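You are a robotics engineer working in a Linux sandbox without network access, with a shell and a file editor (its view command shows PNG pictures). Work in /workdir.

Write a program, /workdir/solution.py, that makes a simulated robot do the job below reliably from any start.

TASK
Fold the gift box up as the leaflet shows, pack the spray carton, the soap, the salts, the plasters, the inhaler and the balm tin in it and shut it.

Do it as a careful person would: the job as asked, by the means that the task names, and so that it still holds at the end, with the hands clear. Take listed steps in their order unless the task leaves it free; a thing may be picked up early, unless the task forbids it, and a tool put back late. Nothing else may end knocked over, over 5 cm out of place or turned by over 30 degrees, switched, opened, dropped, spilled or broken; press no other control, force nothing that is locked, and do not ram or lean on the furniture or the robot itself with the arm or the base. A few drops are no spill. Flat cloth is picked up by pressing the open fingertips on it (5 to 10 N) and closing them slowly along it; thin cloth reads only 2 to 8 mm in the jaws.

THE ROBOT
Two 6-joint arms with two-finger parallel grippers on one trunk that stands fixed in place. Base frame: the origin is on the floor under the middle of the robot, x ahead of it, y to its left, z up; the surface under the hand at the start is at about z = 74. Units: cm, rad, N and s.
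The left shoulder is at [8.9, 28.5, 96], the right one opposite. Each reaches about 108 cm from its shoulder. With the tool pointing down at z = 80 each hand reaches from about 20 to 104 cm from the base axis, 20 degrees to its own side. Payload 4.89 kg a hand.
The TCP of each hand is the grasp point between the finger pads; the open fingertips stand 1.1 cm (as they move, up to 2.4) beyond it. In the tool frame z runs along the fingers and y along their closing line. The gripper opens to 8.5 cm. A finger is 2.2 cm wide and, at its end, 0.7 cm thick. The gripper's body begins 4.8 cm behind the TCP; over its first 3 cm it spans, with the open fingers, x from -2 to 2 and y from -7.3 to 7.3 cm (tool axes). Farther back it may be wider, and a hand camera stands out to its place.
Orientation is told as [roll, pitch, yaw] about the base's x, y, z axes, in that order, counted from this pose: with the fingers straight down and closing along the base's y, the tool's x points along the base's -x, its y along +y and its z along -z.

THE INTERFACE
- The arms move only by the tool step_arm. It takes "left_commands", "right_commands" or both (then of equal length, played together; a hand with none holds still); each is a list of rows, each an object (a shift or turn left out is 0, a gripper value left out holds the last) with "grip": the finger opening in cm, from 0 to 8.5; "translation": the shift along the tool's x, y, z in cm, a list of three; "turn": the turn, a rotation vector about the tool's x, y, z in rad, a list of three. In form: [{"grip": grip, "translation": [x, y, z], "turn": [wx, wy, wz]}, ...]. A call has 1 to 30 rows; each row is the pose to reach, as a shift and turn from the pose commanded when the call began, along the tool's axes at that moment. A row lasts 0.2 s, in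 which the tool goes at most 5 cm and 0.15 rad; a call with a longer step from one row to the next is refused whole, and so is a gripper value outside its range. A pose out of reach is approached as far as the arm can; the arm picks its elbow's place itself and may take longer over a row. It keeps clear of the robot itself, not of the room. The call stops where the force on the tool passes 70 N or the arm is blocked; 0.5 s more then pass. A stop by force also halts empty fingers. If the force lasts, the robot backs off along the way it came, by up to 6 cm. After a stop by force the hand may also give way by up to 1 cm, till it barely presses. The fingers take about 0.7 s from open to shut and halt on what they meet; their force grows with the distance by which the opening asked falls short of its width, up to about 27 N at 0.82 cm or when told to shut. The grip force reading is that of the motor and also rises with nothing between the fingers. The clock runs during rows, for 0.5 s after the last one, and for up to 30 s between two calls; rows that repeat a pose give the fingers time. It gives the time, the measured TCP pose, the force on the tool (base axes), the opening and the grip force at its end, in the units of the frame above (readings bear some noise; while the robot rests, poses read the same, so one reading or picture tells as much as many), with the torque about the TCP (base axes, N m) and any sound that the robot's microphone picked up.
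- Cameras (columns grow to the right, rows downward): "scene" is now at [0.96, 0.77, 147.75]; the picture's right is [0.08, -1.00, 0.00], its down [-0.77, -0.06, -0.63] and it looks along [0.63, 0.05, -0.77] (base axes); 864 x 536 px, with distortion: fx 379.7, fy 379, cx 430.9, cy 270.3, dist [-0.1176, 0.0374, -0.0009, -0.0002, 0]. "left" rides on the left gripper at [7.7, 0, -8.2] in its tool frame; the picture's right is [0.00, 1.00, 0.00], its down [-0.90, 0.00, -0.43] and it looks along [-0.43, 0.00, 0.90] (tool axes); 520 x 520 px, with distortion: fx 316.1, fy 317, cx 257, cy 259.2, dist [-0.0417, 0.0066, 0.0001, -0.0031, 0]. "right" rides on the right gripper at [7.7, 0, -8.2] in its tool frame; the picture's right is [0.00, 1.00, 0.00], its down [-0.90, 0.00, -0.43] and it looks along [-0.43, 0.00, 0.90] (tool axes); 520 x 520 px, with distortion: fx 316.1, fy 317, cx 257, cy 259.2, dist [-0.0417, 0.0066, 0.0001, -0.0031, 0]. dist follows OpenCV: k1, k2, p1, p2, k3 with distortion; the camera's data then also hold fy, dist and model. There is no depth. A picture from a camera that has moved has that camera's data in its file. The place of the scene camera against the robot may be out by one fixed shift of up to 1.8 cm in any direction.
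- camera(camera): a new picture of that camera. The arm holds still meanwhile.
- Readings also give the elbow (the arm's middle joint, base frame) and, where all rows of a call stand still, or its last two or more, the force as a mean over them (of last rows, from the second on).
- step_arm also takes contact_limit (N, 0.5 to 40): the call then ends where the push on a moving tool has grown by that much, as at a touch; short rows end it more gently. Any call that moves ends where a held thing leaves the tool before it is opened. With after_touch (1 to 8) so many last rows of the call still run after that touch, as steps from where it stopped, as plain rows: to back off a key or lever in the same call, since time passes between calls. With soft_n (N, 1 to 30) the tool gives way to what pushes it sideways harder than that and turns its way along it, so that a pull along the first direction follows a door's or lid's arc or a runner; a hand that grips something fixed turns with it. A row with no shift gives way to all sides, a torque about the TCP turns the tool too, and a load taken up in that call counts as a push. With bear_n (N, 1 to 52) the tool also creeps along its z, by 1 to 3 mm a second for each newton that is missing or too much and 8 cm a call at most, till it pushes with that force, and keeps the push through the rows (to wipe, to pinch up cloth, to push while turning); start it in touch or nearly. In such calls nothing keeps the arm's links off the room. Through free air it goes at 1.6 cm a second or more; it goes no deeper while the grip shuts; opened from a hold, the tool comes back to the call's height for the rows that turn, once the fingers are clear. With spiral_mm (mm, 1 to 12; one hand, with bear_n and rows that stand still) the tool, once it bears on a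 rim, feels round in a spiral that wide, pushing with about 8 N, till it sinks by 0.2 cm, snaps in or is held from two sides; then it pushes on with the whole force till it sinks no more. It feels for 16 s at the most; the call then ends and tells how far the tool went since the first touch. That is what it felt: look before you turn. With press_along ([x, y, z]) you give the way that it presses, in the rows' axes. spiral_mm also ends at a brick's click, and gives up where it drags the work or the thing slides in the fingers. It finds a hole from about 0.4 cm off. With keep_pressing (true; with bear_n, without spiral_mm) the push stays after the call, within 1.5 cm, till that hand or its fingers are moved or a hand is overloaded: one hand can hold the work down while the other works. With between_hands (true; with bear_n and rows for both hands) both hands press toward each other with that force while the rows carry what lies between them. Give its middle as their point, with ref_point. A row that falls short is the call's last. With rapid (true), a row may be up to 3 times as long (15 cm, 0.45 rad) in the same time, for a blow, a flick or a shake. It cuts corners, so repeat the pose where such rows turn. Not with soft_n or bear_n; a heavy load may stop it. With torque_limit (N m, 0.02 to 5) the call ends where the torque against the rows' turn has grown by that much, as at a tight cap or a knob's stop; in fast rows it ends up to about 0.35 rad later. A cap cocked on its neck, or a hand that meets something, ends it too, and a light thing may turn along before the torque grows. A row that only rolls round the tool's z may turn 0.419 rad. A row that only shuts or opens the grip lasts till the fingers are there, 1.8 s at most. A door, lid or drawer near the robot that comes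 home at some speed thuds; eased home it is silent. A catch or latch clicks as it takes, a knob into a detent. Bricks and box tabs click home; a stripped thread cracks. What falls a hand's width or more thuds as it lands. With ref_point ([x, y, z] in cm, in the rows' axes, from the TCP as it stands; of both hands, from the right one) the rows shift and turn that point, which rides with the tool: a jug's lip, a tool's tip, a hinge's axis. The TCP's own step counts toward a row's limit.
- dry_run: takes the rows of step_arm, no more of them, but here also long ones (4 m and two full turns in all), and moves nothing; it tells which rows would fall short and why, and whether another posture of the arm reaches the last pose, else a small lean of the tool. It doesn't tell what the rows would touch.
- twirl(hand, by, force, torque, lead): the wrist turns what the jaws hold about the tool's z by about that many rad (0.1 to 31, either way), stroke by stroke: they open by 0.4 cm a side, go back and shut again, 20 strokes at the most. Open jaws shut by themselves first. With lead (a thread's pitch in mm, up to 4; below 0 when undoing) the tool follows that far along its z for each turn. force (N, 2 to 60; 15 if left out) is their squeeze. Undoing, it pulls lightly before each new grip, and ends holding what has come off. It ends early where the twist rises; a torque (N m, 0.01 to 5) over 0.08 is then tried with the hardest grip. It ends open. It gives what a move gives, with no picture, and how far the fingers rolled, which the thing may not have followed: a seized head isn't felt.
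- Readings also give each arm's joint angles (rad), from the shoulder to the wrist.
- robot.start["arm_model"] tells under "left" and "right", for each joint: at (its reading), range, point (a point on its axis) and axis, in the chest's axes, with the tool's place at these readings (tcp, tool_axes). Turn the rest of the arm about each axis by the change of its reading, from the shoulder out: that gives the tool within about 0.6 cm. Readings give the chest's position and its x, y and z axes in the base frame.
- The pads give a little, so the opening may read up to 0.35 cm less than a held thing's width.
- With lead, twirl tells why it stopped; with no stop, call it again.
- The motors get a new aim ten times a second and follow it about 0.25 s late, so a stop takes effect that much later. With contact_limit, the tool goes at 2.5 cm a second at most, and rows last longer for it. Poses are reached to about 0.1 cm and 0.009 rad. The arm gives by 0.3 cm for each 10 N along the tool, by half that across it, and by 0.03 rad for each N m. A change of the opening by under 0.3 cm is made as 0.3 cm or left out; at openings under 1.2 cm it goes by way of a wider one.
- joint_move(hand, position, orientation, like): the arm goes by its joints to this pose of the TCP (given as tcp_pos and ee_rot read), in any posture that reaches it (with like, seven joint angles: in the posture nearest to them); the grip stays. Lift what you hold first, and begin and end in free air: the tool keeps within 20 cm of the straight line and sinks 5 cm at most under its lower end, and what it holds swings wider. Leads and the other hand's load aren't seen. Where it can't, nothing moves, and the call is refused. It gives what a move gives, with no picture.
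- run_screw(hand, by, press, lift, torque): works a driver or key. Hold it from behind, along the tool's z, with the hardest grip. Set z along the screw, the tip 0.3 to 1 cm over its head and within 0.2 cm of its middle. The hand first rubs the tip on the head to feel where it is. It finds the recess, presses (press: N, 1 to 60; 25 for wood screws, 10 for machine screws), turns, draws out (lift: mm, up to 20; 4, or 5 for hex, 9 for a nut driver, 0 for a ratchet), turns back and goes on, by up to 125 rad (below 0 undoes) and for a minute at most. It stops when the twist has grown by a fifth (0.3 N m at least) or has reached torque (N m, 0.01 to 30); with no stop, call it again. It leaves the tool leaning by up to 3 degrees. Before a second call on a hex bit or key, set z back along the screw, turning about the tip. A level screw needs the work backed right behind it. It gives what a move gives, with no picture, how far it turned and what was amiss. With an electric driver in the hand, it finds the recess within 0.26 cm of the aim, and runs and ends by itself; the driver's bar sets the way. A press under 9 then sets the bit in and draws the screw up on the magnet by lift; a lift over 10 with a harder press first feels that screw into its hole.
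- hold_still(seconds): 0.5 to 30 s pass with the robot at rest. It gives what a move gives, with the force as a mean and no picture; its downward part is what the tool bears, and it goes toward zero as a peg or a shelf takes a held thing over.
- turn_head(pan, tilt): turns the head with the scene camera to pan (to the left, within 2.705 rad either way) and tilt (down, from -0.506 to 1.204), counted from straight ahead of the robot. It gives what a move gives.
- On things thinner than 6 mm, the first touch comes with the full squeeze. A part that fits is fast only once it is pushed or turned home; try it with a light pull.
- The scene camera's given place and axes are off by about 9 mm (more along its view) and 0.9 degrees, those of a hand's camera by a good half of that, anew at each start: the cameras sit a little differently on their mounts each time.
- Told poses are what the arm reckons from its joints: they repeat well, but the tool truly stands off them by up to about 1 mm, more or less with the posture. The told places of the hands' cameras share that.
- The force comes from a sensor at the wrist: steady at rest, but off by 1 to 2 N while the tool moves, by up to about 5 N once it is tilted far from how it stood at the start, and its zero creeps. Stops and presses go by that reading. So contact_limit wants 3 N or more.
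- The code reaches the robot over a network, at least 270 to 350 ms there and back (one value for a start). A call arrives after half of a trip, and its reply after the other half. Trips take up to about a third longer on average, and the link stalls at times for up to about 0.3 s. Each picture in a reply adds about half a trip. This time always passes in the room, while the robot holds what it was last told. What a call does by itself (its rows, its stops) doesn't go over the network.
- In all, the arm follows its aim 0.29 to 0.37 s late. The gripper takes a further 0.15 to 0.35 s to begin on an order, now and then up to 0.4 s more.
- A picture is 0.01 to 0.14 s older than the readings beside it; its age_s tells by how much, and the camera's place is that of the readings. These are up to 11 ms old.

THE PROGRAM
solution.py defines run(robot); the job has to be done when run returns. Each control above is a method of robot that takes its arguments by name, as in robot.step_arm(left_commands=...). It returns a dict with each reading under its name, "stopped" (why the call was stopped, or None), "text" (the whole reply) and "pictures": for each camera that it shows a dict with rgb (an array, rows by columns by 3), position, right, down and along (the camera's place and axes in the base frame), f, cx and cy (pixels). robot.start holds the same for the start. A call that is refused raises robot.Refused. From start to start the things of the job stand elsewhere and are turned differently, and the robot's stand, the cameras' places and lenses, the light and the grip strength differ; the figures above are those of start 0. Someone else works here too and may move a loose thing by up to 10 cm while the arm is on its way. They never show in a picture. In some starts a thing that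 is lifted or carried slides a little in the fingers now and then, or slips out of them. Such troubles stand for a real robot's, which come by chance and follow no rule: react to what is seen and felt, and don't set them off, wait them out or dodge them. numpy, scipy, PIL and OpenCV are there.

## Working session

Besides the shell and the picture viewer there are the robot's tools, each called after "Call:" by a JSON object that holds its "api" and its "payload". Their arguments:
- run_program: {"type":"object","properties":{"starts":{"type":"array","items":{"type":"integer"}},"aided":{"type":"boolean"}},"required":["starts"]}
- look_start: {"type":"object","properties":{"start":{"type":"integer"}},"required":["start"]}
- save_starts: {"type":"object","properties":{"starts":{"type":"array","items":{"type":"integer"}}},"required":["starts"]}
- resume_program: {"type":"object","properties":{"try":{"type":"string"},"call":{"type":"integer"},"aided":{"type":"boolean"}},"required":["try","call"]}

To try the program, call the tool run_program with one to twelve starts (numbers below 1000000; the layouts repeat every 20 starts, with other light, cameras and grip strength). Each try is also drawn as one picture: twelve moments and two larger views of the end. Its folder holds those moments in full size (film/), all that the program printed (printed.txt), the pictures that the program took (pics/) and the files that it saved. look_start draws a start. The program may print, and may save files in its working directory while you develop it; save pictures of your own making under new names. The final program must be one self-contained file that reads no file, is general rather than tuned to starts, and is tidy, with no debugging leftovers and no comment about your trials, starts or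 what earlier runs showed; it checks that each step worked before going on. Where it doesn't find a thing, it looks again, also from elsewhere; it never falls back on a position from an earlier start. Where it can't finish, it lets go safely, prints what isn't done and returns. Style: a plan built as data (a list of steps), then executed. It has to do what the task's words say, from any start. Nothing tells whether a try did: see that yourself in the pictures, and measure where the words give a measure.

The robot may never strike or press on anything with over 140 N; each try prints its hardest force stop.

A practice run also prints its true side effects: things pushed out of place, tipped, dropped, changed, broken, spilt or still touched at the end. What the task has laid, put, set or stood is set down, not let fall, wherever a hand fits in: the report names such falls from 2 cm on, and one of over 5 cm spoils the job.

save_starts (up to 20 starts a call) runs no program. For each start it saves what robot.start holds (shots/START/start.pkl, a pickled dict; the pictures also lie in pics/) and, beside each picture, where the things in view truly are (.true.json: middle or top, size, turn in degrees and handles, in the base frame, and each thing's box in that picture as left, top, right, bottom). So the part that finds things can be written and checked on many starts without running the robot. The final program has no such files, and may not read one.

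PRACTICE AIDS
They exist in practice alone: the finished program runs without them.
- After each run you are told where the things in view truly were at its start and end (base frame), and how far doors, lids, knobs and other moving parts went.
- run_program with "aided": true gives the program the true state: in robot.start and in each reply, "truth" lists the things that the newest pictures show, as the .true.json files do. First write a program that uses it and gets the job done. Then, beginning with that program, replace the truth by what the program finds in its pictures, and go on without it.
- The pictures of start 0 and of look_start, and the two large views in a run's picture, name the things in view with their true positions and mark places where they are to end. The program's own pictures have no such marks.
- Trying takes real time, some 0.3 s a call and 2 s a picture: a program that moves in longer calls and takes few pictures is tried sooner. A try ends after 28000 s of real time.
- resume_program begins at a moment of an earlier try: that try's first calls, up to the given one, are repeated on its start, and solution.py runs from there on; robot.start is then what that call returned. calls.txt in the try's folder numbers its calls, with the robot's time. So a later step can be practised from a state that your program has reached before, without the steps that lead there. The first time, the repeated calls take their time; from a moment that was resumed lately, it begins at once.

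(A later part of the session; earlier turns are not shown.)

```bash
cd /workdir/dev; wc -l src/*.py; cat mk; cat src/a_head.py src/b_view.py
```

```text
   92 src/a_head.py
  371 src/b_view.py
  152 src/c_things.py
   74 src/d_site.py
  105 src/e_arms.py
  209 src/f_job.py
  229 src/g_carry.py
  341 src/h_fold.py
   74 src/k_plan.py
  123 src/z_dev.py
 1770 total
#!/usr/bin/env python3
# mk real | mk dev [stop=N] [from=RUN:STEP]
import sys,glob,base64,zlib,pickle,py_compile
src=''.join(open(f).read() for f in sorted(glob.glob('/workdir/dev/src/[a-y]_*.py')))
if sys.argv[1]=='dev':
    o=dict(a.split('=') for a in sys.argv[2:]); c=''
    if 'stop' in o: c+='STOP_AFTER = %s\n'%o['stop']
    if 'from' in o:
        r,k=o['from'].split(':'); d=glob.glob('/workdir/runs/%s*'%r)[0]; z=open(d+'/state%02d.z'%int(k),'rb').read()
        c+='RESUME = (%d, %r)\n'%(int(k),base64.b64encode(z).decode()); print(d.split('/')[-1],'call',pickle.loads(zlib.decompress(z))['calls'])
    src+=open('/workdir/dev/src/z_dev.py').read().replace('#@CONFIG\n',c)
open('/workdir/solution.py','w').write(src); py_compile.compile('/workdir/solution.py',doraise=True)
"""Fold the gift box up from its flat blank, pack the six things in it and shut it.

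Box frame: u runs along the long creases, away from the robot; v runs from the front wall
toward the lid; z is the height over the table. Lengths are in cm, angles in degrees.
"""
import math
import re
from dataclasses import dataclass, replace

import cv2
import numpy as np
from scipy.spatial.transform import Rotation

UP = np.array([0.0, 0.0, 1.0])
HANDS = ('left', 'right')
NOMINAL_TABLE = 74.0


class Trouble(Exception):
    """A step did not work."""


class Slipped(Trouble):
    """The carried thing has left the fingers."""


def vec(*values):
    return np.array(values, float)


def unit(v):
    return np.asarray(v, float) / np.linalg.norm(v)


def sin(degrees):
    return math.sin(math.radians(degrees))


def cos(degrees):
    return math.cos(math.radians(degrees))


def turn(axis, degrees):
    """Rotation matrix about a unit axis."""
    return cv2.Rodrigues(np.asarray(axis, float) * math.radians(degrees))[0]


def wrap(degrees, period=360.0):
    return (degrees + period / 2) % period - period / 2


def frame(z, x):
    """Tool axes with the fingers along z and the camera on the side of x."""
    z = unit(z)
    x = unit(x - z * np.dot(x, z))
    return np.column_stack([x, np.cross(z, x), z])


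def upright(yaw):
    """Tool axes with the fingers straight down; at yaw 0 the camera is toward the robot."""
    return frame(-UP, vec(-cos(yaw), -sin(yaw), 0))


def yaw_of(axes):
    return math.degrees(math.atan2(-axes[1, 0], -axes[0, 0]))


def shifted(pose, shift):
    return pose[0] + shift, pose[1]


def tip_reach(opening):
    """How far the fingertips stand beyond the TCP."""
    return float(np.interp(opening, [0, 2, 4, 6, 8.5], [2.4, 2.35, 2.15, 1.8, 1.1]))


def pose_at(tip, axes, opening=0.0):
    """The TCP pose that puts the point between the fingertips at tip."""
    return tip - axes[:, 2] * tip_reach(opening), axes


def robust_fit(residuals, start, prior, sigma, rounds=4):
    """Gauss-Newton with Cauchy weights and a Gaussian prior."""
    x = np.array(start, float)
    for _ in range(rounds):
        r = residuals(x)
        jacobian = np.column_stack([(residuals(x + step) - r) * 1e3 for step in np.diag(sigma) * 1e-3])
        weighted = jacobian.T / (1 + r * r)
        x -= sigma * np.linalg.solve(weighted @ jacobian + np.eye(len(x)), weighted @ r + (x - prior) / sigma)
    return x


# ---------------------------------------------------------------- pictures

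class Camera:
    """What is learnt about one camera: how it really sits, and how it shows the table's wood."""

    def __init__(self, shift, tilt):
        self.mount = np.zeros(6)
        self.slack = vec(shift, shift, shift, tilt, tilt, tilt)
        self.wood = vec(0.2, -0.34, 5.0)


class View:
    """One picture, with its colours told as differences from the table's wood."""

    def __init__(self, picture, camera):
        self.camera = camera
        self.told_place = np.asarray(picture['position'], float)
        self.told_axes = np.column_stack([picture[key] for key in ('right', 'down', 'along')])
        self.focal = vec(picture['f'], picture.get('fy', picture['f']))
        self.centre = vec(picture['cx'], picture['cy'])
        self.dist = np.asarray(picture.get('dist', np.zeros(5)), float)
        logs = np.log(cv2.GaussianBlur(picture['rgb'].astype(np.float32), (0, 0), 0.7) + 6)
        tint = np.dstack([logs[..., 0] - logs[..., 1], logs[..., 2] - logs[..., 1], logs.mean(2)])
        woody = (abs(tint - camera.wood) < (0.14, 0.17, 0.8)).all(2)
        if woody.mean() > 0.06:
            camera.wood = np.median(tint[woody], 0).astype(float)
        self.red, self.blue, self.light = np.moveaxis(tint - camera.wood, 2, 0).astype(np.float32)
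        self.wood = (abs(self.red) < 0.17) & (abs(self.blue) < 0.2) & (self.light > -1.1)
        self.card = (self.red < -0.3) & (abs(self.blue) < 0.27)
        self.mat = (self.red < -0.36) & (self.blue > 0.38) & (self.blue < 0.59) & (self.light < 0.2)
        self.white = (abs(self.red + 0.19) < 0.13) & (self.blue > 0.19) & (self.blue < 0.42) & (self.light > -0.45)
        share, total = (cv2.blur(image.astype(np.float32), (121, 121)) for image in (self.wood, self.wood * self.light))
        self.glare = self.light > total / (share + 1e-3) + 0.22

    def pose(self, mount=None):
        mount = self.camera.mount if mount is None else mount
        return (self.told_place + self.told_axes @ mount[:3],
                self.told_axes @ cv2.Rodrigues(np.radians(mount[3:]))[0])

    def project(self, points, mount=None):
        """Pixels of points in the base frame; far outside the picture for those out of sight."""
        place, axes = self.pose(mount)
        local = (points - place) @ axes
        x, y = np.moveaxis(local[..., :2] / np.maximum(local[..., 2:], 1e-3), -1, 0)
        k1, k2, p1, p2, k3 = self.dist
        r = x * x + y * y
        bend = 1 + r * (k1 + r * (k2 + r * k3))
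        pixels = np.stack([x * bend + 2 * p1 * x * y + p2 * (r + 2 * x * x),
                           y * bend + p1 * (r + 2 * y * y) + 2 * p2 * x * y], -1) * self.focal + self.centre
        return np.where((r < 2.5)[..., None], pixels, -1000.0)

    def rays(self, pixels):
        matrix = np.array([[self.focal[0], 0, self.centre[0]], [0, self.focal[1], self.centre[1]], [0, 0, 1]])
        flat = cv2.undistortPoints(np.asarray(pixels, float).reshape(-1, 1, 2), matrix, self.dist)[:, 0]
        return np.column_stack([flat, np.ones(len(flat))]) @ self.pose()[1].T

    def on_level(self, points, z):
        """Where the lines of sight through the points meet a level plane."""
        place = self.pose()[0]
        sight = points - place
        return place + sight * (z - place[2]) / np.minimum(sight[..., 2:], -1e-3)

    def shows(self, pixels, margin=4):
        return ((pixels > margin) & (pixels < np.array(self.red.shape[::-1]) - 1 - margin)).all(-1)

    @staticmethod
    def sample(image, pixels):
        pixels = pixels.astype(np.float32)
        return cv2.remap(image.astype(np.float32), pixels[..., 0], pixels[..., 1], cv2.INTER_LINEAR)


class Grid:
    """Square cells over the table."""

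    def __init__(self, low, high, cell, z):
        self.low, self.cell = np.asarray(low, float), cell
        x, y = np.meshgrid(*[np.arange(a, b, cell) for a, b in zip(low, high)], indexing='ij')
        self.points = np.dstack([x, y, np.full_like(x, z)])
        self.shape = x.shape

    def paint(self, polygons):
        mask = np.zeros(self.shape, np.uint8)
        for polygon in polygons:
            cells = (polygon[:, :2] - self.low) / self.cell
            cv2.fillPoly(mask, [np.round(cells[:, ::-1] * 16).astype(np.int32)], 1, shift=4)
        return mask > 0

    def cells(self, points):
        """Indices of the cells under the points."""
        cells = np.clip(np.round((points[:, :2] - self.low) / self.cell), 0, np.array(self.shape) - 1)
        return tuple(cells.astype(int).T)

    def distance_to(self, mask):
        return cv2.distanceTransform((~mask).astype(np.uint8), cv2.DIST_L2, 5) * self.cell

    def joined(self, mask, point):
        """The part of the mask that hangs together with a point."""
        labels = cv2.connectedComponents(mask.astype(np.uint8))[1]
        return mask & (labels == labels[self.cells(point[None])])

    def opened(self, mask, width):
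        """The mask without its parts that are narrower than width."""
        kernel = np.ones((int(width / self.cell / 2) * 2 + 1,) * 2, np.uint8)
        return cv2.morphologyEx(mask.astype(np.uint8), cv2.MORPH_OPEN, kernel) > 0


# ---------------------------------------------------------------- the box

CARD = 0.3


class Panel:
    """One face of the blank. Its outline starts and ends at the crease that joins it to its parent."""

    def __init__(self, parent, outward, outline, creases=()):
        self.parent = parent
        self.outline = np.array(outline, float)
        self.outward = vec(*outward, 0)
        self.hinge = vec(*self.outline[[0, -1]].mean(0), 0)
        self.axis = np.cross(self.outward, UP)
        ends = np.roll(self.outline, -1, 0)
        handed = np.sign(np.sum(self.outline[:, 0] * ends[:, 1] - self.outline[:, 1] * ends[:, 0]))
        edge = []
        for index, (a, b) in enumerate(zip(self.outline, ends)):
            length = np.linalg.norm(b - a)
            along = (b - a) / length
            cut = index not in creases and index < len(ends) - 1
            for s in np.linspace(0.35, length - 0.35, int(length / 0.6)):
                edge.append([*(a + along * s), 0, *along, 0, handed * along[1], -handed * along[0], 0, cut])
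        edge = np.array(edge)
        self.edge, self.along, self.normal, self.cut = edge[:, :3], edge[:, 3:6], edge[:, 6:9], edge[:, 9] > 0
        self.grid = Grid(self.outline.min(0) - 0.2, self.outline.max(0) + 0.2, 0.05, 0)
        self.mask = self.grid.paint([self.outline])
        self.surface = self.grid.points[::4, ::4][self.mask[::4, ::4]]

    def contains(self, points):
        return self.mask[self.grid.cells(points)]


def mirrored(half):
    return half + [(-u, v) for u, v in reversed(half)]


def cut_blank():
    """The blank's panels, parents first."""
    panels = {
        'base': Panel(None, (0, 1), mirrored([(9.65, -7.15), (9.65, 7.15)]), (0, 1, 2)),
        'front wall': Panel('base', (0, -1), mirrored([(9.85, -7.15), (9.85, -11.98)]), (1,)),
        'wall top': Panel('front wall', (0, -1), mirrored([(9.5, -11.98), (9.5, -12.65)]), (1,)),
        'inner wall': Panel('wall top', (0, -1), mirrored(
            [(9.45, -12.65), (9.05, -17.1), (6.9, -17.1), (6.8, -17.4), (3.7, -17.4), (3.6, -17.1)])),
        'back wall': Panel('base', (0, 1), mirrored([(9.65, 7.15), (9.65, 11.95)]), (1,)),
        'lid': Panel('back wall', (0, 1), mirrored([(9.2, 11.95), (9.2, 25.25)]), (0, 1, 2)),
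        'flap': Panel('lid', (0, 1), mirrored([(8.7, 25.25), (7.57, 29.2)])),
    }
    for name, s in (('far', 1), ('near', -1)):
        side = name + ' side'
        panels[side] = Panel('base', (s, 0), [(s * 9.65, -6.84), (s * 14.44, -6.84), (s * 14.44, 6.84), (s * 9.65, 6.84)],
                             (0, 2))
        for end, t, length in (('front', -1, 12.72), ('back', 1, 12.33)):
            outline = [(9.95, 6.84), (9.95, length), (13.2, length), (14.24, length - 2), (14.24, 6.84)]
            panels[f'{name} {end} ear'] = Panel(side, (0, t), [(s * u, t * v) for u, v in outline])
        outline = [(9.2, 12.55), (10.2, 12.9), (11.3, 13.9), (12.3, 15.3), (13.12, 17.0), (13.12, 23.1), (9.2, 24.6)]
        panels[name + ' wing'] = Panel('lid', (s, 0), [(s * u, v) for u, v in outline])
    return panels


PANELS = cut_blank()


@dataclass
class Box:
    """Where the box is, and how far each of its creases is folded."""
    x: float
    y: float
    yaw: float
    lid_side: int
    table: float
    angles: dict

    def folded(self, angles):
        return replace(self, angles={**self.angles, **angles})

    def axes(self):
        return turn(UP, self.yaw) * (1, self.lid_side, 1)

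    def point(self, local):
        return np.asarray(local, float) @ self.axes().T + (self.x, self.y, self.table)

    def way(self, *local):
        return self.axes() @ local

    def local(self, point):
        return (point - vec(self.x, self.y, self.table)) @ self.axes()

    def tool(self, tip, z=(0, 0, -1), x=(-1, 0, 0), opening=0.0):
        """The TCP pose for fingertips at tip and the tool's z and x, all told in the box frame."""
        return pose_at(self.point(tip), frame(self.way(*z), self.way(*x)), opening)

    def placements(self):
        """For each panel, the axes and origin that take its flat coordinates to the base frame."""
        placed = {'base': (self.axes(), self.point((0, 0, CARD / 2)))}
        for name, panel in PANELS.items():
            if panel.parent:
                axes, origin = placed[panel.parent]
                folded = axes @ turn(panel.axis, self.angles.get(name, 0))
                placed[name] = folded, origin + (axes - folded) @ panel.hinge
        return placed

    def faces(self):
        return [PANELS[name].outline @ axes[:, :2].T + origin for name, (axes, origin) in self.placements().items()]

    def surface(self):
        """Points that cover all panels."""
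        return np.vstack([PANELS[name].surface @ axes.T + origin for name, (axes, origin) in self.placements().items()])


def card_depth(placed, eye, targets):
    """At what share of the way to each target the line of sight first meets the card."""
    nearest = np.full(len(targets), np.inf)
    for name, (axes, origin) in placed.items():
        start, sight = (eye - origin) @ axes, (targets - eye) @ axes
        share = (math.copysign(CARD / 2, start[2]) - start[2]) / np.where(sight[:, 2] == 0, 1e-9, sight[:, 2])
        hit = (share > 0) & PANELS[name].contains(start + sight * share[:, None])
        nearest = np.where(hit, np.minimum(nearest, share), nearest)
    return nearest


class Edges:
    """The box's edges that a view should show, matched with the card's borders in it within reach (cm)."""

    def __init__(self, box, view, reach):
        self.view = view
        placed, eye = box.placements(), view.pose()[0]
        parts = []
        for index, (panel, (axes, origin)) in enumerate(zip(PANELS.values(), placed.values())):
            eye_height, count = (eye - origin) @ axes[:, 2], len(panel.edge)
            face = UP * math.copysign(CARD / 2, eye_height)
            if abs(eye_height) > 1.2:
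                parts.append((np.full(count, index), panel.edge + face, (panel.edge + face) @ axes.T + origin,
                              panel.along @ axes.T, panel.normal @ axes.T, np.tile(-2 * axes @ face, (count, 1)),
                              panel.cut))
        owner, flat, points, along, normal, through, cut = map(np.concatenate, zip(*parts))
        scale = view.focal[0] / np.linalg.norm(points - eye, axis=1)
        pixels = view.project(points)
        tangent = view.project(points + 0.05 * along) - pixels
        across = tangent[:, ::-1] * (1, -1) / (np.linalg.norm(tangent, axis=1, keepdims=True) + 1e-9)
        cut_shown = cut & (np.sum((eye - points) * normal, 1) > 0)
        outward = view.project(points + 0.1 * normal + cut_shown[:, None] * through) - pixels
        across *= np.sign(np.sum(across * outward, 1))[:, None]
        cut_width = cut_shown * np.sum(across * (view.project(points + through) - pixels), 1)
        shown = view.shows(pixels) & (np.linalg.norm(tangent, axis=1) > 0.015 * scale)
        shown &= card_depth(placed, eye, points) > 0.99
        open_behind = np.isinf(card_depth(placed, eye, eye + view.rays(pixels + 3 * across)))
        shown &= open_behind | (cut_width > 2.2)
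        offset, found, missing = self.search(pixels, across, reach * scale)
        keep = shown & found
        self.owner, self.flat, self.across = owner[keep], flat[keep], across[keep]
        self.target = (pixels + across * offset[:, None])[keep]
        self.noise = np.hypot(0.6, 0.3 * reach * scale[keep])
        self.missed = pixels[shown & missing]
        self.found, self.missing = len(self.target), len(self.missed)

    def search(self, pixels, across, reach):
        """Along each edge's normal, the nearest place where green gives way to bare card or wood."""
        half = int(min(reach.max(), 40) + 4)
        steps = np.arange(-half, half + 1.0)
        spots = pixels[:, None] + across[:, None] * steps[:, None]
        red, blue, light = (self.view.sample(image, spots) for image in (self.view.red, self.view.blue, self.view.light))
        green, bare = red < -0.31, (red > -0.22) & (blue < 0.22) & (light > -1.0)

        def at(image, shift):
            return image[:, 3 + shift:image.shape[1] - 3 + shift]

        border = at(green, 0) & ~at(green, 1) & at(green & (blue < 0.3), -2) & (at(bare, 1) | at(bare, 2) | at(bare, 3))
        offsets = steps[3:-3] + (-0.31 - at(red, 0)) / np.maximum(at(red, 1) - at(red, 0), 1e-3)
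        offsets = np.where(border & self.view.shows(spots[:, 3:-3]), offsets, 1e3)
        offset = offsets[np.arange(len(offsets)), abs(offsets).argmin(1)]
        found = abs(offset) < np.maximum(reach, 1.2)
        unhidden = ((green & (blue < 0.3)) | bare)[:, half - 3:half + 4].all(1)
        return offset, found, ~found & unhidden

    def support(self):
        return self.found / (self.found + self.missing + 1)

    def score(self):
        return self.found - self.missing

    def agrees(self):
        return self.found >= 15 and self.support() > 0.7

    def errors(self, placed, mount):
        axes, origins = (np.array(part)[self.owner] for part in zip(*placed.values()))
        points = np.einsum('nij,nj->ni', axes, self.flat) + origins
        return np.sum((self.view.project(points, mount) - self.target) * self.across, 1) / self.noise


def fit_box(box, matches, slack, prior=None, cameras=()):
    """Fit the box's place, the angles named in slack and the given cameras' mounts to matched edges."""
    def pack(b):
        return [b.x, b.y, b.yaw] + [b.angles.get(name, 0) for name in slack]

    def unpack(values):
        moved = replace(box, x=values[0], y=values[1], yaw=values[2]).folded(dict(zip(slack, values[3:])))
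        return moved, dict(zip(cameras, values[3 + len(slack):].reshape(-1, 6)))

    def residuals(values):
        moved, mounts = unpack(values)
        placed = moved.placements()
        return np.concatenate([edges.errors(placed, mounts.get(edges.view.camera)) for edges in matches])

    start = np.concatenate([pack(box)] + [camera.mount for camera in cameras])
    centre = np.concatenate([pack(prior or box), np.zeros(6 * len(cameras))])
    sigma = np.concatenate([[1.0, 1.0, 3.0], list(slack.values())] + [camera.slack for camera in cameras])
    moved, mounts = unpack(robust_fit(residuals, start, centre, sigma, 6 if cameras else 4))
    for camera, mount in mounts.items():
        camera.mount = mount
    return moved


def track_box(box, view, reaches, slack=None, cameras=()):
    """Follow the box from a guess, matching its edges ever more closely; gives it with those edges."""
    prior = box
    for reach in reaches:
        box = fit_box(box, [Edges(box, view, reach)], slack or {}, prior, cameras)
    return box, Edges(box, view, reaches[-1])


def search_box(guesses, view, span):
    """The guess, shifted by up to span, that covers the most green and the least wood."""
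    first = guesses[0]
    middle, cell, size = vec(first.x, first.y), 0.4, 36
    wide, narrow = (Grid(middle - r, middle + r, cell, first.table) for r in (size + span, size))
    evidence = view.sample(view.card * 1.0 - view.wood, view.project(wide.points))
    best = []
    for guess in guesses:
        shadow = narrow.paint([view.on_level(face, guess.table) for face in guess.faces()])
        scores = cv2.matchTemplate(evidence, shadow.astype(np.float32), cv2.TM_CCORR)
        shift = np.array(np.unravel_index(scores.argmax(), scores.shape)) * cell - span
        best.append((scores.max(), replace(guess, x=guess.x + shift[0], y=guess.y + shift[1])))
    return max(best, key=lambda pair: pair[0])[1]


def refine_box(guess, view):
    """The best of the fits that start from a guess, some trusting it more and some less."""
    slack = dict.fromkeys(guess.angles, 3.0)
    tracks = [track_box(guess, view, reaches, slack) for reaches in ((0.25, 0.2), (0.5, 0.3, 0.2), (0.9, 0.45, 0.2))]
    return max(tracks, key=lambda track: track[1].score())


def scan_crease(box, view, name):
    """The box with one crease at the angle that the view bears out best; in doubt, near the one expected."""
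    expected = box.angles.get(name, 0)
    return max((box.folded({name: float(angle)}) for angle in range(-12, 112, 3)),
               key=lambda guess: Edges(guess, view, 0.3).score() - 0.04 * abs(guess.angles[name] - expected))


def locate_box(box, view, creases):
    """Fit a box that may have crept a little, and whose named creases may stand anyhow; None if nothing fits."""
    for search in (False, True):
        guess = search_box([box], view, 3) if search else box
        tracks = [refine_box(guess, view)]
        for start in (guess, replace(tracks[0][0], angles=box.angles)) if creases else ():
            for name in creases:
                start = scan_crease(start, view, name)
            tracks.append(refine_box(start, view))
        best, edges = max(tracks, key=lambda track: track[1].score())
        if edges.agrees():
            return best
    return None
```

```bash
cd /workdir/dev; cat src/c_things.py src/d_site.py src/e_arms.py
```

```text
# ---------------------------------------------------------------- the things to pack

@dataclass(frozen=True)
class Kind:
    size: tuple
    colour: object
    is_round: bool = False


KINDS = {
    'spray carton': Kind((8.2, 3.3, 3.3), lambda v: (v.red < -0.1) & (v.blue > np.where(v.light > 0.2, 0.42, 0.59))),
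    'soap': Kind((5.5, 3.6, 2.0), lambda v: v.white),
    'salts': Kind((4.5, 3.2, 2.2), lambda v: (v.red > -0.05) & (v.red < v.blue) & (v.blue > 0.2) & (v.blue < 0.53)),
    'plasters': Kind((6.0, 3.4, 1.7), lambda v: (v.red < 0.12) & (v.red > -0.3) & (v.blue < -0.35)),
    'inhaler': Kind((7.2, 2.2, 2.2), lambda v: (v.red > 0.15) & (v.blue < -0.2)),
    'balm tin': Kind((3.7, 3.7, 1.8), lambda v: (v.red > 0.36) & (v.blue > -0.1) & (v.blue < 0.34), True),
}


@dataclass
class Thing:
    """A thing as it rests: yaw is the way of its length, size its length, width and height."""
    name: str
    x: float
    y: float
    yaw: float
    floor: float
    size: tuple
    score: float = 0.0

    def middle(self):
        return vec(self.x, self.y, self.floor + self.size[2] / 2)

    def distance(self, other):
        return math.hypot(self.x - other.x, self.y - other.y)

    def painted(self):
        return solid(self.name, self.size, painted=True) @ turn(UP, self.yaw).T + self.middle()

    def blocks(self, points):
        local = (points - self.middle()) @ turn(UP, self.yaw)
        return bool(np.any(np.all(abs(local[:, :2]) < np.divide(self.size[:2], 2), 1)
                           & (local[:, 2] < self.size[2] / 2 + 0.4)))

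    def top(self):
        """Points that cover its top face."""
        a, b = np.meshgrid(*[np.linspace(-s / 2, s / 2, int(s / 0.2) + 2) for s in self.size[:2]])
        points = np.column_stack([a.ravel(), b.ravel(), np.full(a.size, self.size[2] / 2)])
        if KINDS[self.name].is_round:
            points = points[np.hypot(points[:, 0], points[:, 1]) < self.size[0] / 2 + 0.1]
        return points @ turn(UP, self.yaw).T + self.middle()

    def is_in(self, view):
        """Whether the view shows it at this place."""
        pixels = view.project(self.top())[None]
        own, card = (view.sample(mask, pixels).mean() for mask in (KINDS[self.name].colour(view), view.card))
        return own > 0.12 and card < 0.3


def solid(name, size, painted=False):
    """Corner points of a thing about its middle, or of its coloured part: of the tin that is only the lid."""
    if KINDS[name].is_round:
        ring = [(cos(a), sin(a)) for a in range(0, 360, 15)]
        if size[0] == size[1]:
            return np.array([(a, b, c) for a, b in ring for c in (0.05 if painted else -1, 1)]) * size / 2
        return np.array([(a, c, b) for a, b in ring for c in (-1, 1)]) * size / 2
    return np.array([(a, b, c) for a in (-1, 1) for b in (-1, 1) for c in (-1, 1)]) * size / 2


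def resting_sizes(name):
    """The sizes that a thing shows lying flat and lying on its narrow side."""
    a, b, c = KINDS[name].size
    return list(dict.fromkeys([(a, b, c), (a, c, b)]))


def blobs(view, name, scale, near=None):
    """Outlines of the patches that have a thing's colour and about its area, at scale pixels a cm."""
    colour = KINDS[name].colour(view)
    kernel = cv2.getStructuringElement(cv2.MORPH_ELLIPSE, (int(scale * 0.25) * 2 + 1,) * 2)
    a, b, c = KINDS[name].size
    for mask in (colour, colour | view.glare, ~(view.wood | view.card)):
        closed = cv2.morphologyEx(mask.astype(np.uint8), cv2.MORPH_CLOSE, kernel)
        closed = cv2.morphologyEx(closed, cv2.MORPH_OPEN, np.ones((3, 3), np.uint8))
        for contour in cv2.findContours(closed, cv2.RETR_LIST, cv2.CHAIN_APPROX_NONE)[0]:
            hull = cv2.convexHull(contour)
            area = cv2.contourArea(hull)
            if not 0.2 * b * c < area / scale ** 2 < 4 * a * b or area < 25:
                continue
            if near is not None and np.linalg.norm(hull[:, 0].mean(0) - near[0]) > near[1] * scale:
                continue
            left, top, width, height = cv2.boundingRect(hull)
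            if colour[top:top + height, left:left + width].sum() < 0.2 * area:
                continue
            ring = np.vstack([hull[:, 0], hull[:1, 0]]).astype(float)
            run = np.concatenate([[0], np.cumsum(np.linalg.norm(np.diff(ring, axis=0), axis=1))])
            stops = np.linspace(0, run[-1], 60, endpoint=False)
            yield np.column_stack([np.interp(stops, run, ring[:, 0]), np.interp(stops, run, ring[:, 1])])


def outside_by(outline, corners):
    """How far each outline point lies outside the hull of the corners, in pixels."""
    hull = corners[cv2.convexHull(corners.astype(np.float32), returnPoints=False)[:, 0]]
    sides = np.roll(hull, -1, 0) - hull
    normals = sides[:, ::-1] * (1, -1) / (np.linalg.norm(sides, axis=1, keepdims=True) + 1e-9)
    return np.max(outline @ normals.T - np.sum(hull * normals, 1), 1)


def fit_outline(view, outline, corners_at, start, sigma):
    """Fit a solid's pose to an outline; gives the pose and the share of the outline and area that agree."""
    scale = view.focal[0] / np.linalg.norm(corners_at(start).mean(0) - view.pose()[0])
    noise = math.hypot(0.7, 0.06 * scale)
    values = start
    for slack in (3 * noise, noise):
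        def residuals(x):
            gaps = outside_by(outline, view.project(corners_at(x)))
            return (gaps - np.clip(gaps.mean(), -1.3, 0.7)) / slack
        values = robust_fit(residuals, values, start, sigma, 5)
    agree = np.mean(1 / (1 + (residuals(values) / 1.8) ** 4))
    areas = [cv2.contourArea(cv2.convexHull(p.astype(np.float32))) for p in (outline, view.project(corners_at(values)))]
    return values, agree * min(1.0, 1.2 * min(areas) / max(areas))


def spot_thing(view, name, floor, near=None, sizes=None):
    """Matches of a thing in a view, the best first; with near = (point, radius), only those about there."""
    eye, axes = view.pose()
    aim = near[0] if near else view.on_level(eye + axes[:, 2], floor)
    scale = view.focal[0] / np.linalg.norm(aim - eye)
    matches = []
    for outline in blobs(view, name, scale, near and (view.project(aim), near[1])):
        middle = outline.mean(0)
        beside = outline + (outline - middle) / np.linalg.norm(outline - middle, axis=1, keepdims=True) * 0.7 * scale
        on_table = view.sample(view.wood | view.card | view.mat, beside[None]).mean()
        if on_table < 0.3 or not view.shows(outline, 2).all():
            continue
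        for size in sizes or [KINDS[name].size]:
            plan = view.on_level(eye + view.rays(outline), floor + 0.7 * size[2])[:, :2]
            (x, y), (a, b), yaw = cv2.minAreaRect(plan.astype(np.float32))
            if not 0.5 * size[0] < max(a, b) < 3 * size[0]:
                continue
            yaw += 0 if a > b else 90
            for first in (yaw, yaw + 90) if max(a, b) < 1.5 * min(a, b) else (yaw,):
                pose, score = fit_outline(view, outline, lambda p: Thing(name, *p, floor, size).painted(),
                                          vec(x, y, first), vec(1, 1, 20))
                score *= min(1.0, 0.6 + 0.45 * on_table) * (1.0 if size == KINDS[name].size else 0.92)
                matches.append(Thing(name, *pose, floor, size, score))
    distinct = []
    for thing in sorted(matches, key=lambda match: -match.score):
        if all(thing.distance(other) > 3 for other in distinct):
            distinct.append(thing)
    return distinct


# ---------------------------------------------------------------- room on the table

def hand_points(pose, opening, margin):
    """Points on the undersides of the fingers, knuckles, palm, camera and wrist, grown sideways by margin."""
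    half = opening / 2
    slabs = [(0.0, -1.1, 1.1, half + 1.3), (2.6, -1.9, 1.9, half + 1.6), (3.3, -1.9, 1.9, half + 2.3),
             (4.2, -1.9, 1.9, half + 3.1), (5.6, -1.9, 1.9, 5.0 + 0.55 * half), (7.0, -3.8, 3.8, 3.8),
             (10.0, 0.0, 9.8, 2.8), (20.0, -6.0, 6.0, 6.0)]
    parts = []
    for level, back, front, side in slabs:
        pitch = 0.4 if level < 5 else 0.9
        x, y = np.meshgrid(*[np.linspace(a - margin, b + margin, int((b - a + 2 * margin) / pitch) + 2)
                             for a, b in ((back, front), (-side, side))])
        parts.append(np.column_stack([x.ravel(), y.ravel(), np.full(x.size, tip_reach(opening) - level)]))
    return np.vstack(parts) @ pose[1].T + pose[0]


class Site:
    """Where the pictures have shown bare table. What is not bare counts as something standing there."""

    def __init__(self, box, overview):
        self.table = box.table
        self.grid = grid = Grid((15, -90), (115, 90), 0.35, box.table)
        self.middle = vec(box.x, box.y)
        lit = overview.wood & (overview.light > -0.4) | overview.card
        top = grid.joined(grid.opened(overview.sample(lit, overview.project(grid.points)) > 0.5, 3), self.middle)
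        x, y = grid.points[..., 0], grid.points[..., 1]
        columns = top.any(0) & (abs(y[0] - box.y) < 45)
        edge_x, edge_y = x[top.argmax(0), 0][columns], y[0][columns]
        line = robust_fit(lambda p: p[0] + p[1] * edge_y - edge_x, (np.median(edge_x), 0),
                          vec(np.median(edge_x), 0), vec(5, 0.1), 8)
        self.behind_edge = x - line[0] - line[1] * y
        self.wood = grid.distance_to(grid.paint(box.faces())) < 0.8
        self.mat = np.zeros(grid.shape, bool)
        self.visited = np.zeros(grid.shape, bool)

    def add(self, view):
        pixels = view.project(self.grid.points)
        plain = view.wood & (view.red > -0.1) & (view.blue < 0.11) & (view.light > -0.65)
        self.wood |= self.grid.opened(view.sample(plain, pixels) > 0.5, 1.5)
        self.mat |= self.grid.opened(view.sample(view.mat, pixels) > 0.5, 2.2)

    def explain(self, thing):
        """What has hidden the table here was one of the things to pack."""
        self.visited[self.grid.cells(thing.top())] = True

    def fixtures(self):
        """Heights of the rest: wide things rise like a leaning leaflet, narrow ones are as tall as bottles."""
        grid = self.grid
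        bare = grid.joined(self.wood | (grid.distance_to(self.mat) < 2.8) | (self.behind_edge < 2.5), self.middle)
        hidden = grid.opened(~bare, 1.5)
        wide = hidden & (grid.distance_to(grid.opened(hidden, 11)) < 1.2)
        narrow = grid.opened(hidden & ~wide & (grid.distance_to(self.visited) > 1.4), 1.2)
        return np.where(wide, np.minimum(1 + 2.1 * grid.distance_to(~wide), 27.0), narrow * 7.3)


class Relief:
    """The height of everything on the table."""

    def __init__(self, site, things=(), box=None):
        self.grid = site.grid
        self.heights = site.table + site.fixtures()
        for points in [thing.top() for thing in things] + ([box.surface() + UP * CARD / 2] if box else []):
            np.maximum.at(self.heights, self.grid.cells(points), points[:, 2])

    def rise(self, points):
        """How far the points would have to rise to be clear."""
        return float(np.max(self.heights[self.grid.cells(points)] - points[:, 2]))

    def margin(self, pose, opening, margins=(1.2, 0.8, 0.5, 0.25, 0.0)):
        """The room that a hand has all round at this pose; negative if it has none."""
        return next((m for m in margins if self.rise(hand_points(pose, opening, m)) < 0), -1.0)


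# ---------------------------------------------------------------- the arms

def spaced(start, poses, step):
    """The way from start through the poses, cut into steps that fit in one row each."""
    way = []
    for (a, a_axes), (b, b_axes) in zip([start] + poses, poses):
        twist = Rotation.from_matrix(a_axes.T @ b_axes).as_rotvec()
        count = math.ceil(max(np.linalg.norm(b - a) / step, np.linalg.norm(twist) / 0.1, 1e-6))
        way += [(a + (b - a) * share, a_axes @ Rotation.from_rotvec(twist * share).as_matrix())
                for share in np.arange(1, count + 1) / count]
    return way


class Arms:
    """Leads the hands through poses, each a place of the TCP and the tool's axes in the base frame."""

    def __init__(self, robot):
        self.robot, self.reading = robot, dict(robot.start)
        self.aim = {hand: self.pose(hand) for hand in HANDS}
        self.carrying = False
        self.clicks = 0

    def call(self, control, **arguments):
        try:
            reply = getattr(self.robot, control)(**arguments)
        except self.robot.Refused as refusal:
            raise Trouble(f'refused: {refusal}') from refusal
        self.reading.update(reply)
        self.clicks += sum(line.count('click') for line in reply['text'].splitlines() if line.startswith('heard'))
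        return reply

    def pose(self, hand):
        turned = Rotation.from_euler('xyz', self.reading[hand + '_ee_rot']).as_matrix()
        return vec(*self.reading[hand + '_tcp_pos']), turned @ upright(0)

    def force(self, hand):
        return vec(*self.reading[hand + '_force'])

    def opening(self, hand):
        return self.reading[hand + '_grip_width']

    def tip(self, hand):
        place, axes = self.pose(hand)
        return place + axes[:, 2] * tip_reach(self.opening(hand))

    def rows(self, hand, poses, grip):
        place, axes = self.aim[hand]
        return [{'translation': ((to - place) @ axes).tolist(),
                 'turn': Rotation.from_matrix(axes.T @ to_axes).as_rotvec().tolist(),
                 **({} if grip is None else {'grip': float(grip)})} for to, to_axes in poses]

    def play(self, ways, step=4.0, grip=None, touch=None):
        """Lead the hands along their ways together. With touch (N), tells whether they stopped at one."""
        options = {'contact_limit': touch} if touch else {}
        for _ in range(20):
            ways = {hand: spaced(self.aim[hand], list(way), step) for hand, way in ways.items()}
            count = max(map(len, ways.values()))
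            ways = {hand: way + way[-1:] * (count - len(way)) for hand, way in ways.items()}
            commands = {hand + '_commands': self.rows(hand, way[:30], grip) for hand, way in ways.items()}
            reply = self.call('step_arm', **commands, **options)
            stop = reply['stopped']
            for hand, way in ways.items():
                fell_short = stop or f'{hand} hand out of reach' in reply['text']
                self.aim[hand] = self.pose(hand) if fell_short else way[:30][-1]
            if not stop:
                done = 30
            elif 'held thing' in stop:
                if self.carrying:
                    raise Slipped('it has slipped out of the fingers')
                done = int(re.search(r'row (\d+)', stop).group(1)) - 1
            elif touch:
                return True
            else:
                raise Trouble(stop)
            if done >= count:
                return False
            ways = {hand: way[done:] for hand, way in ways.items()}
        raise Trouble('the hand does not get on')

    def go(self, hand, *poses, **options):
        return self.play({hand: poses}, **options)

    def shift(self, hand, *shifts, **options):
        return self.go(hand, *[shifted(self.aim[hand], shift) for shift in shifts], **options)

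    def grip(self, hand, opening):
        self.call('step_arm', **{hand + '_commands': [{'grip': float(opening)}]})
        return self.opening(hand)

    def wait(self, seconds):
        self.call('hold_still', seconds=seconds)

    def settle(self, hand):
        """In free air, take the measured pose as the one that later moves count from."""
        self.wait(0.5)
        self.aim[hand] = self.pose(hand)

    def press(self, hand, force):
        """Press down, and keep pressing until the hand is next moved."""
        down = (-UP @ self.aim[hand][1]).tolist()
        self.call('step_arm', **{hand + '_commands': [{}] * 5}, bear_n=force, keep_pressing=True, press_along=down)
        self.aim[hand] = self.pose(hand)
        return self.force(hand)[2]
```

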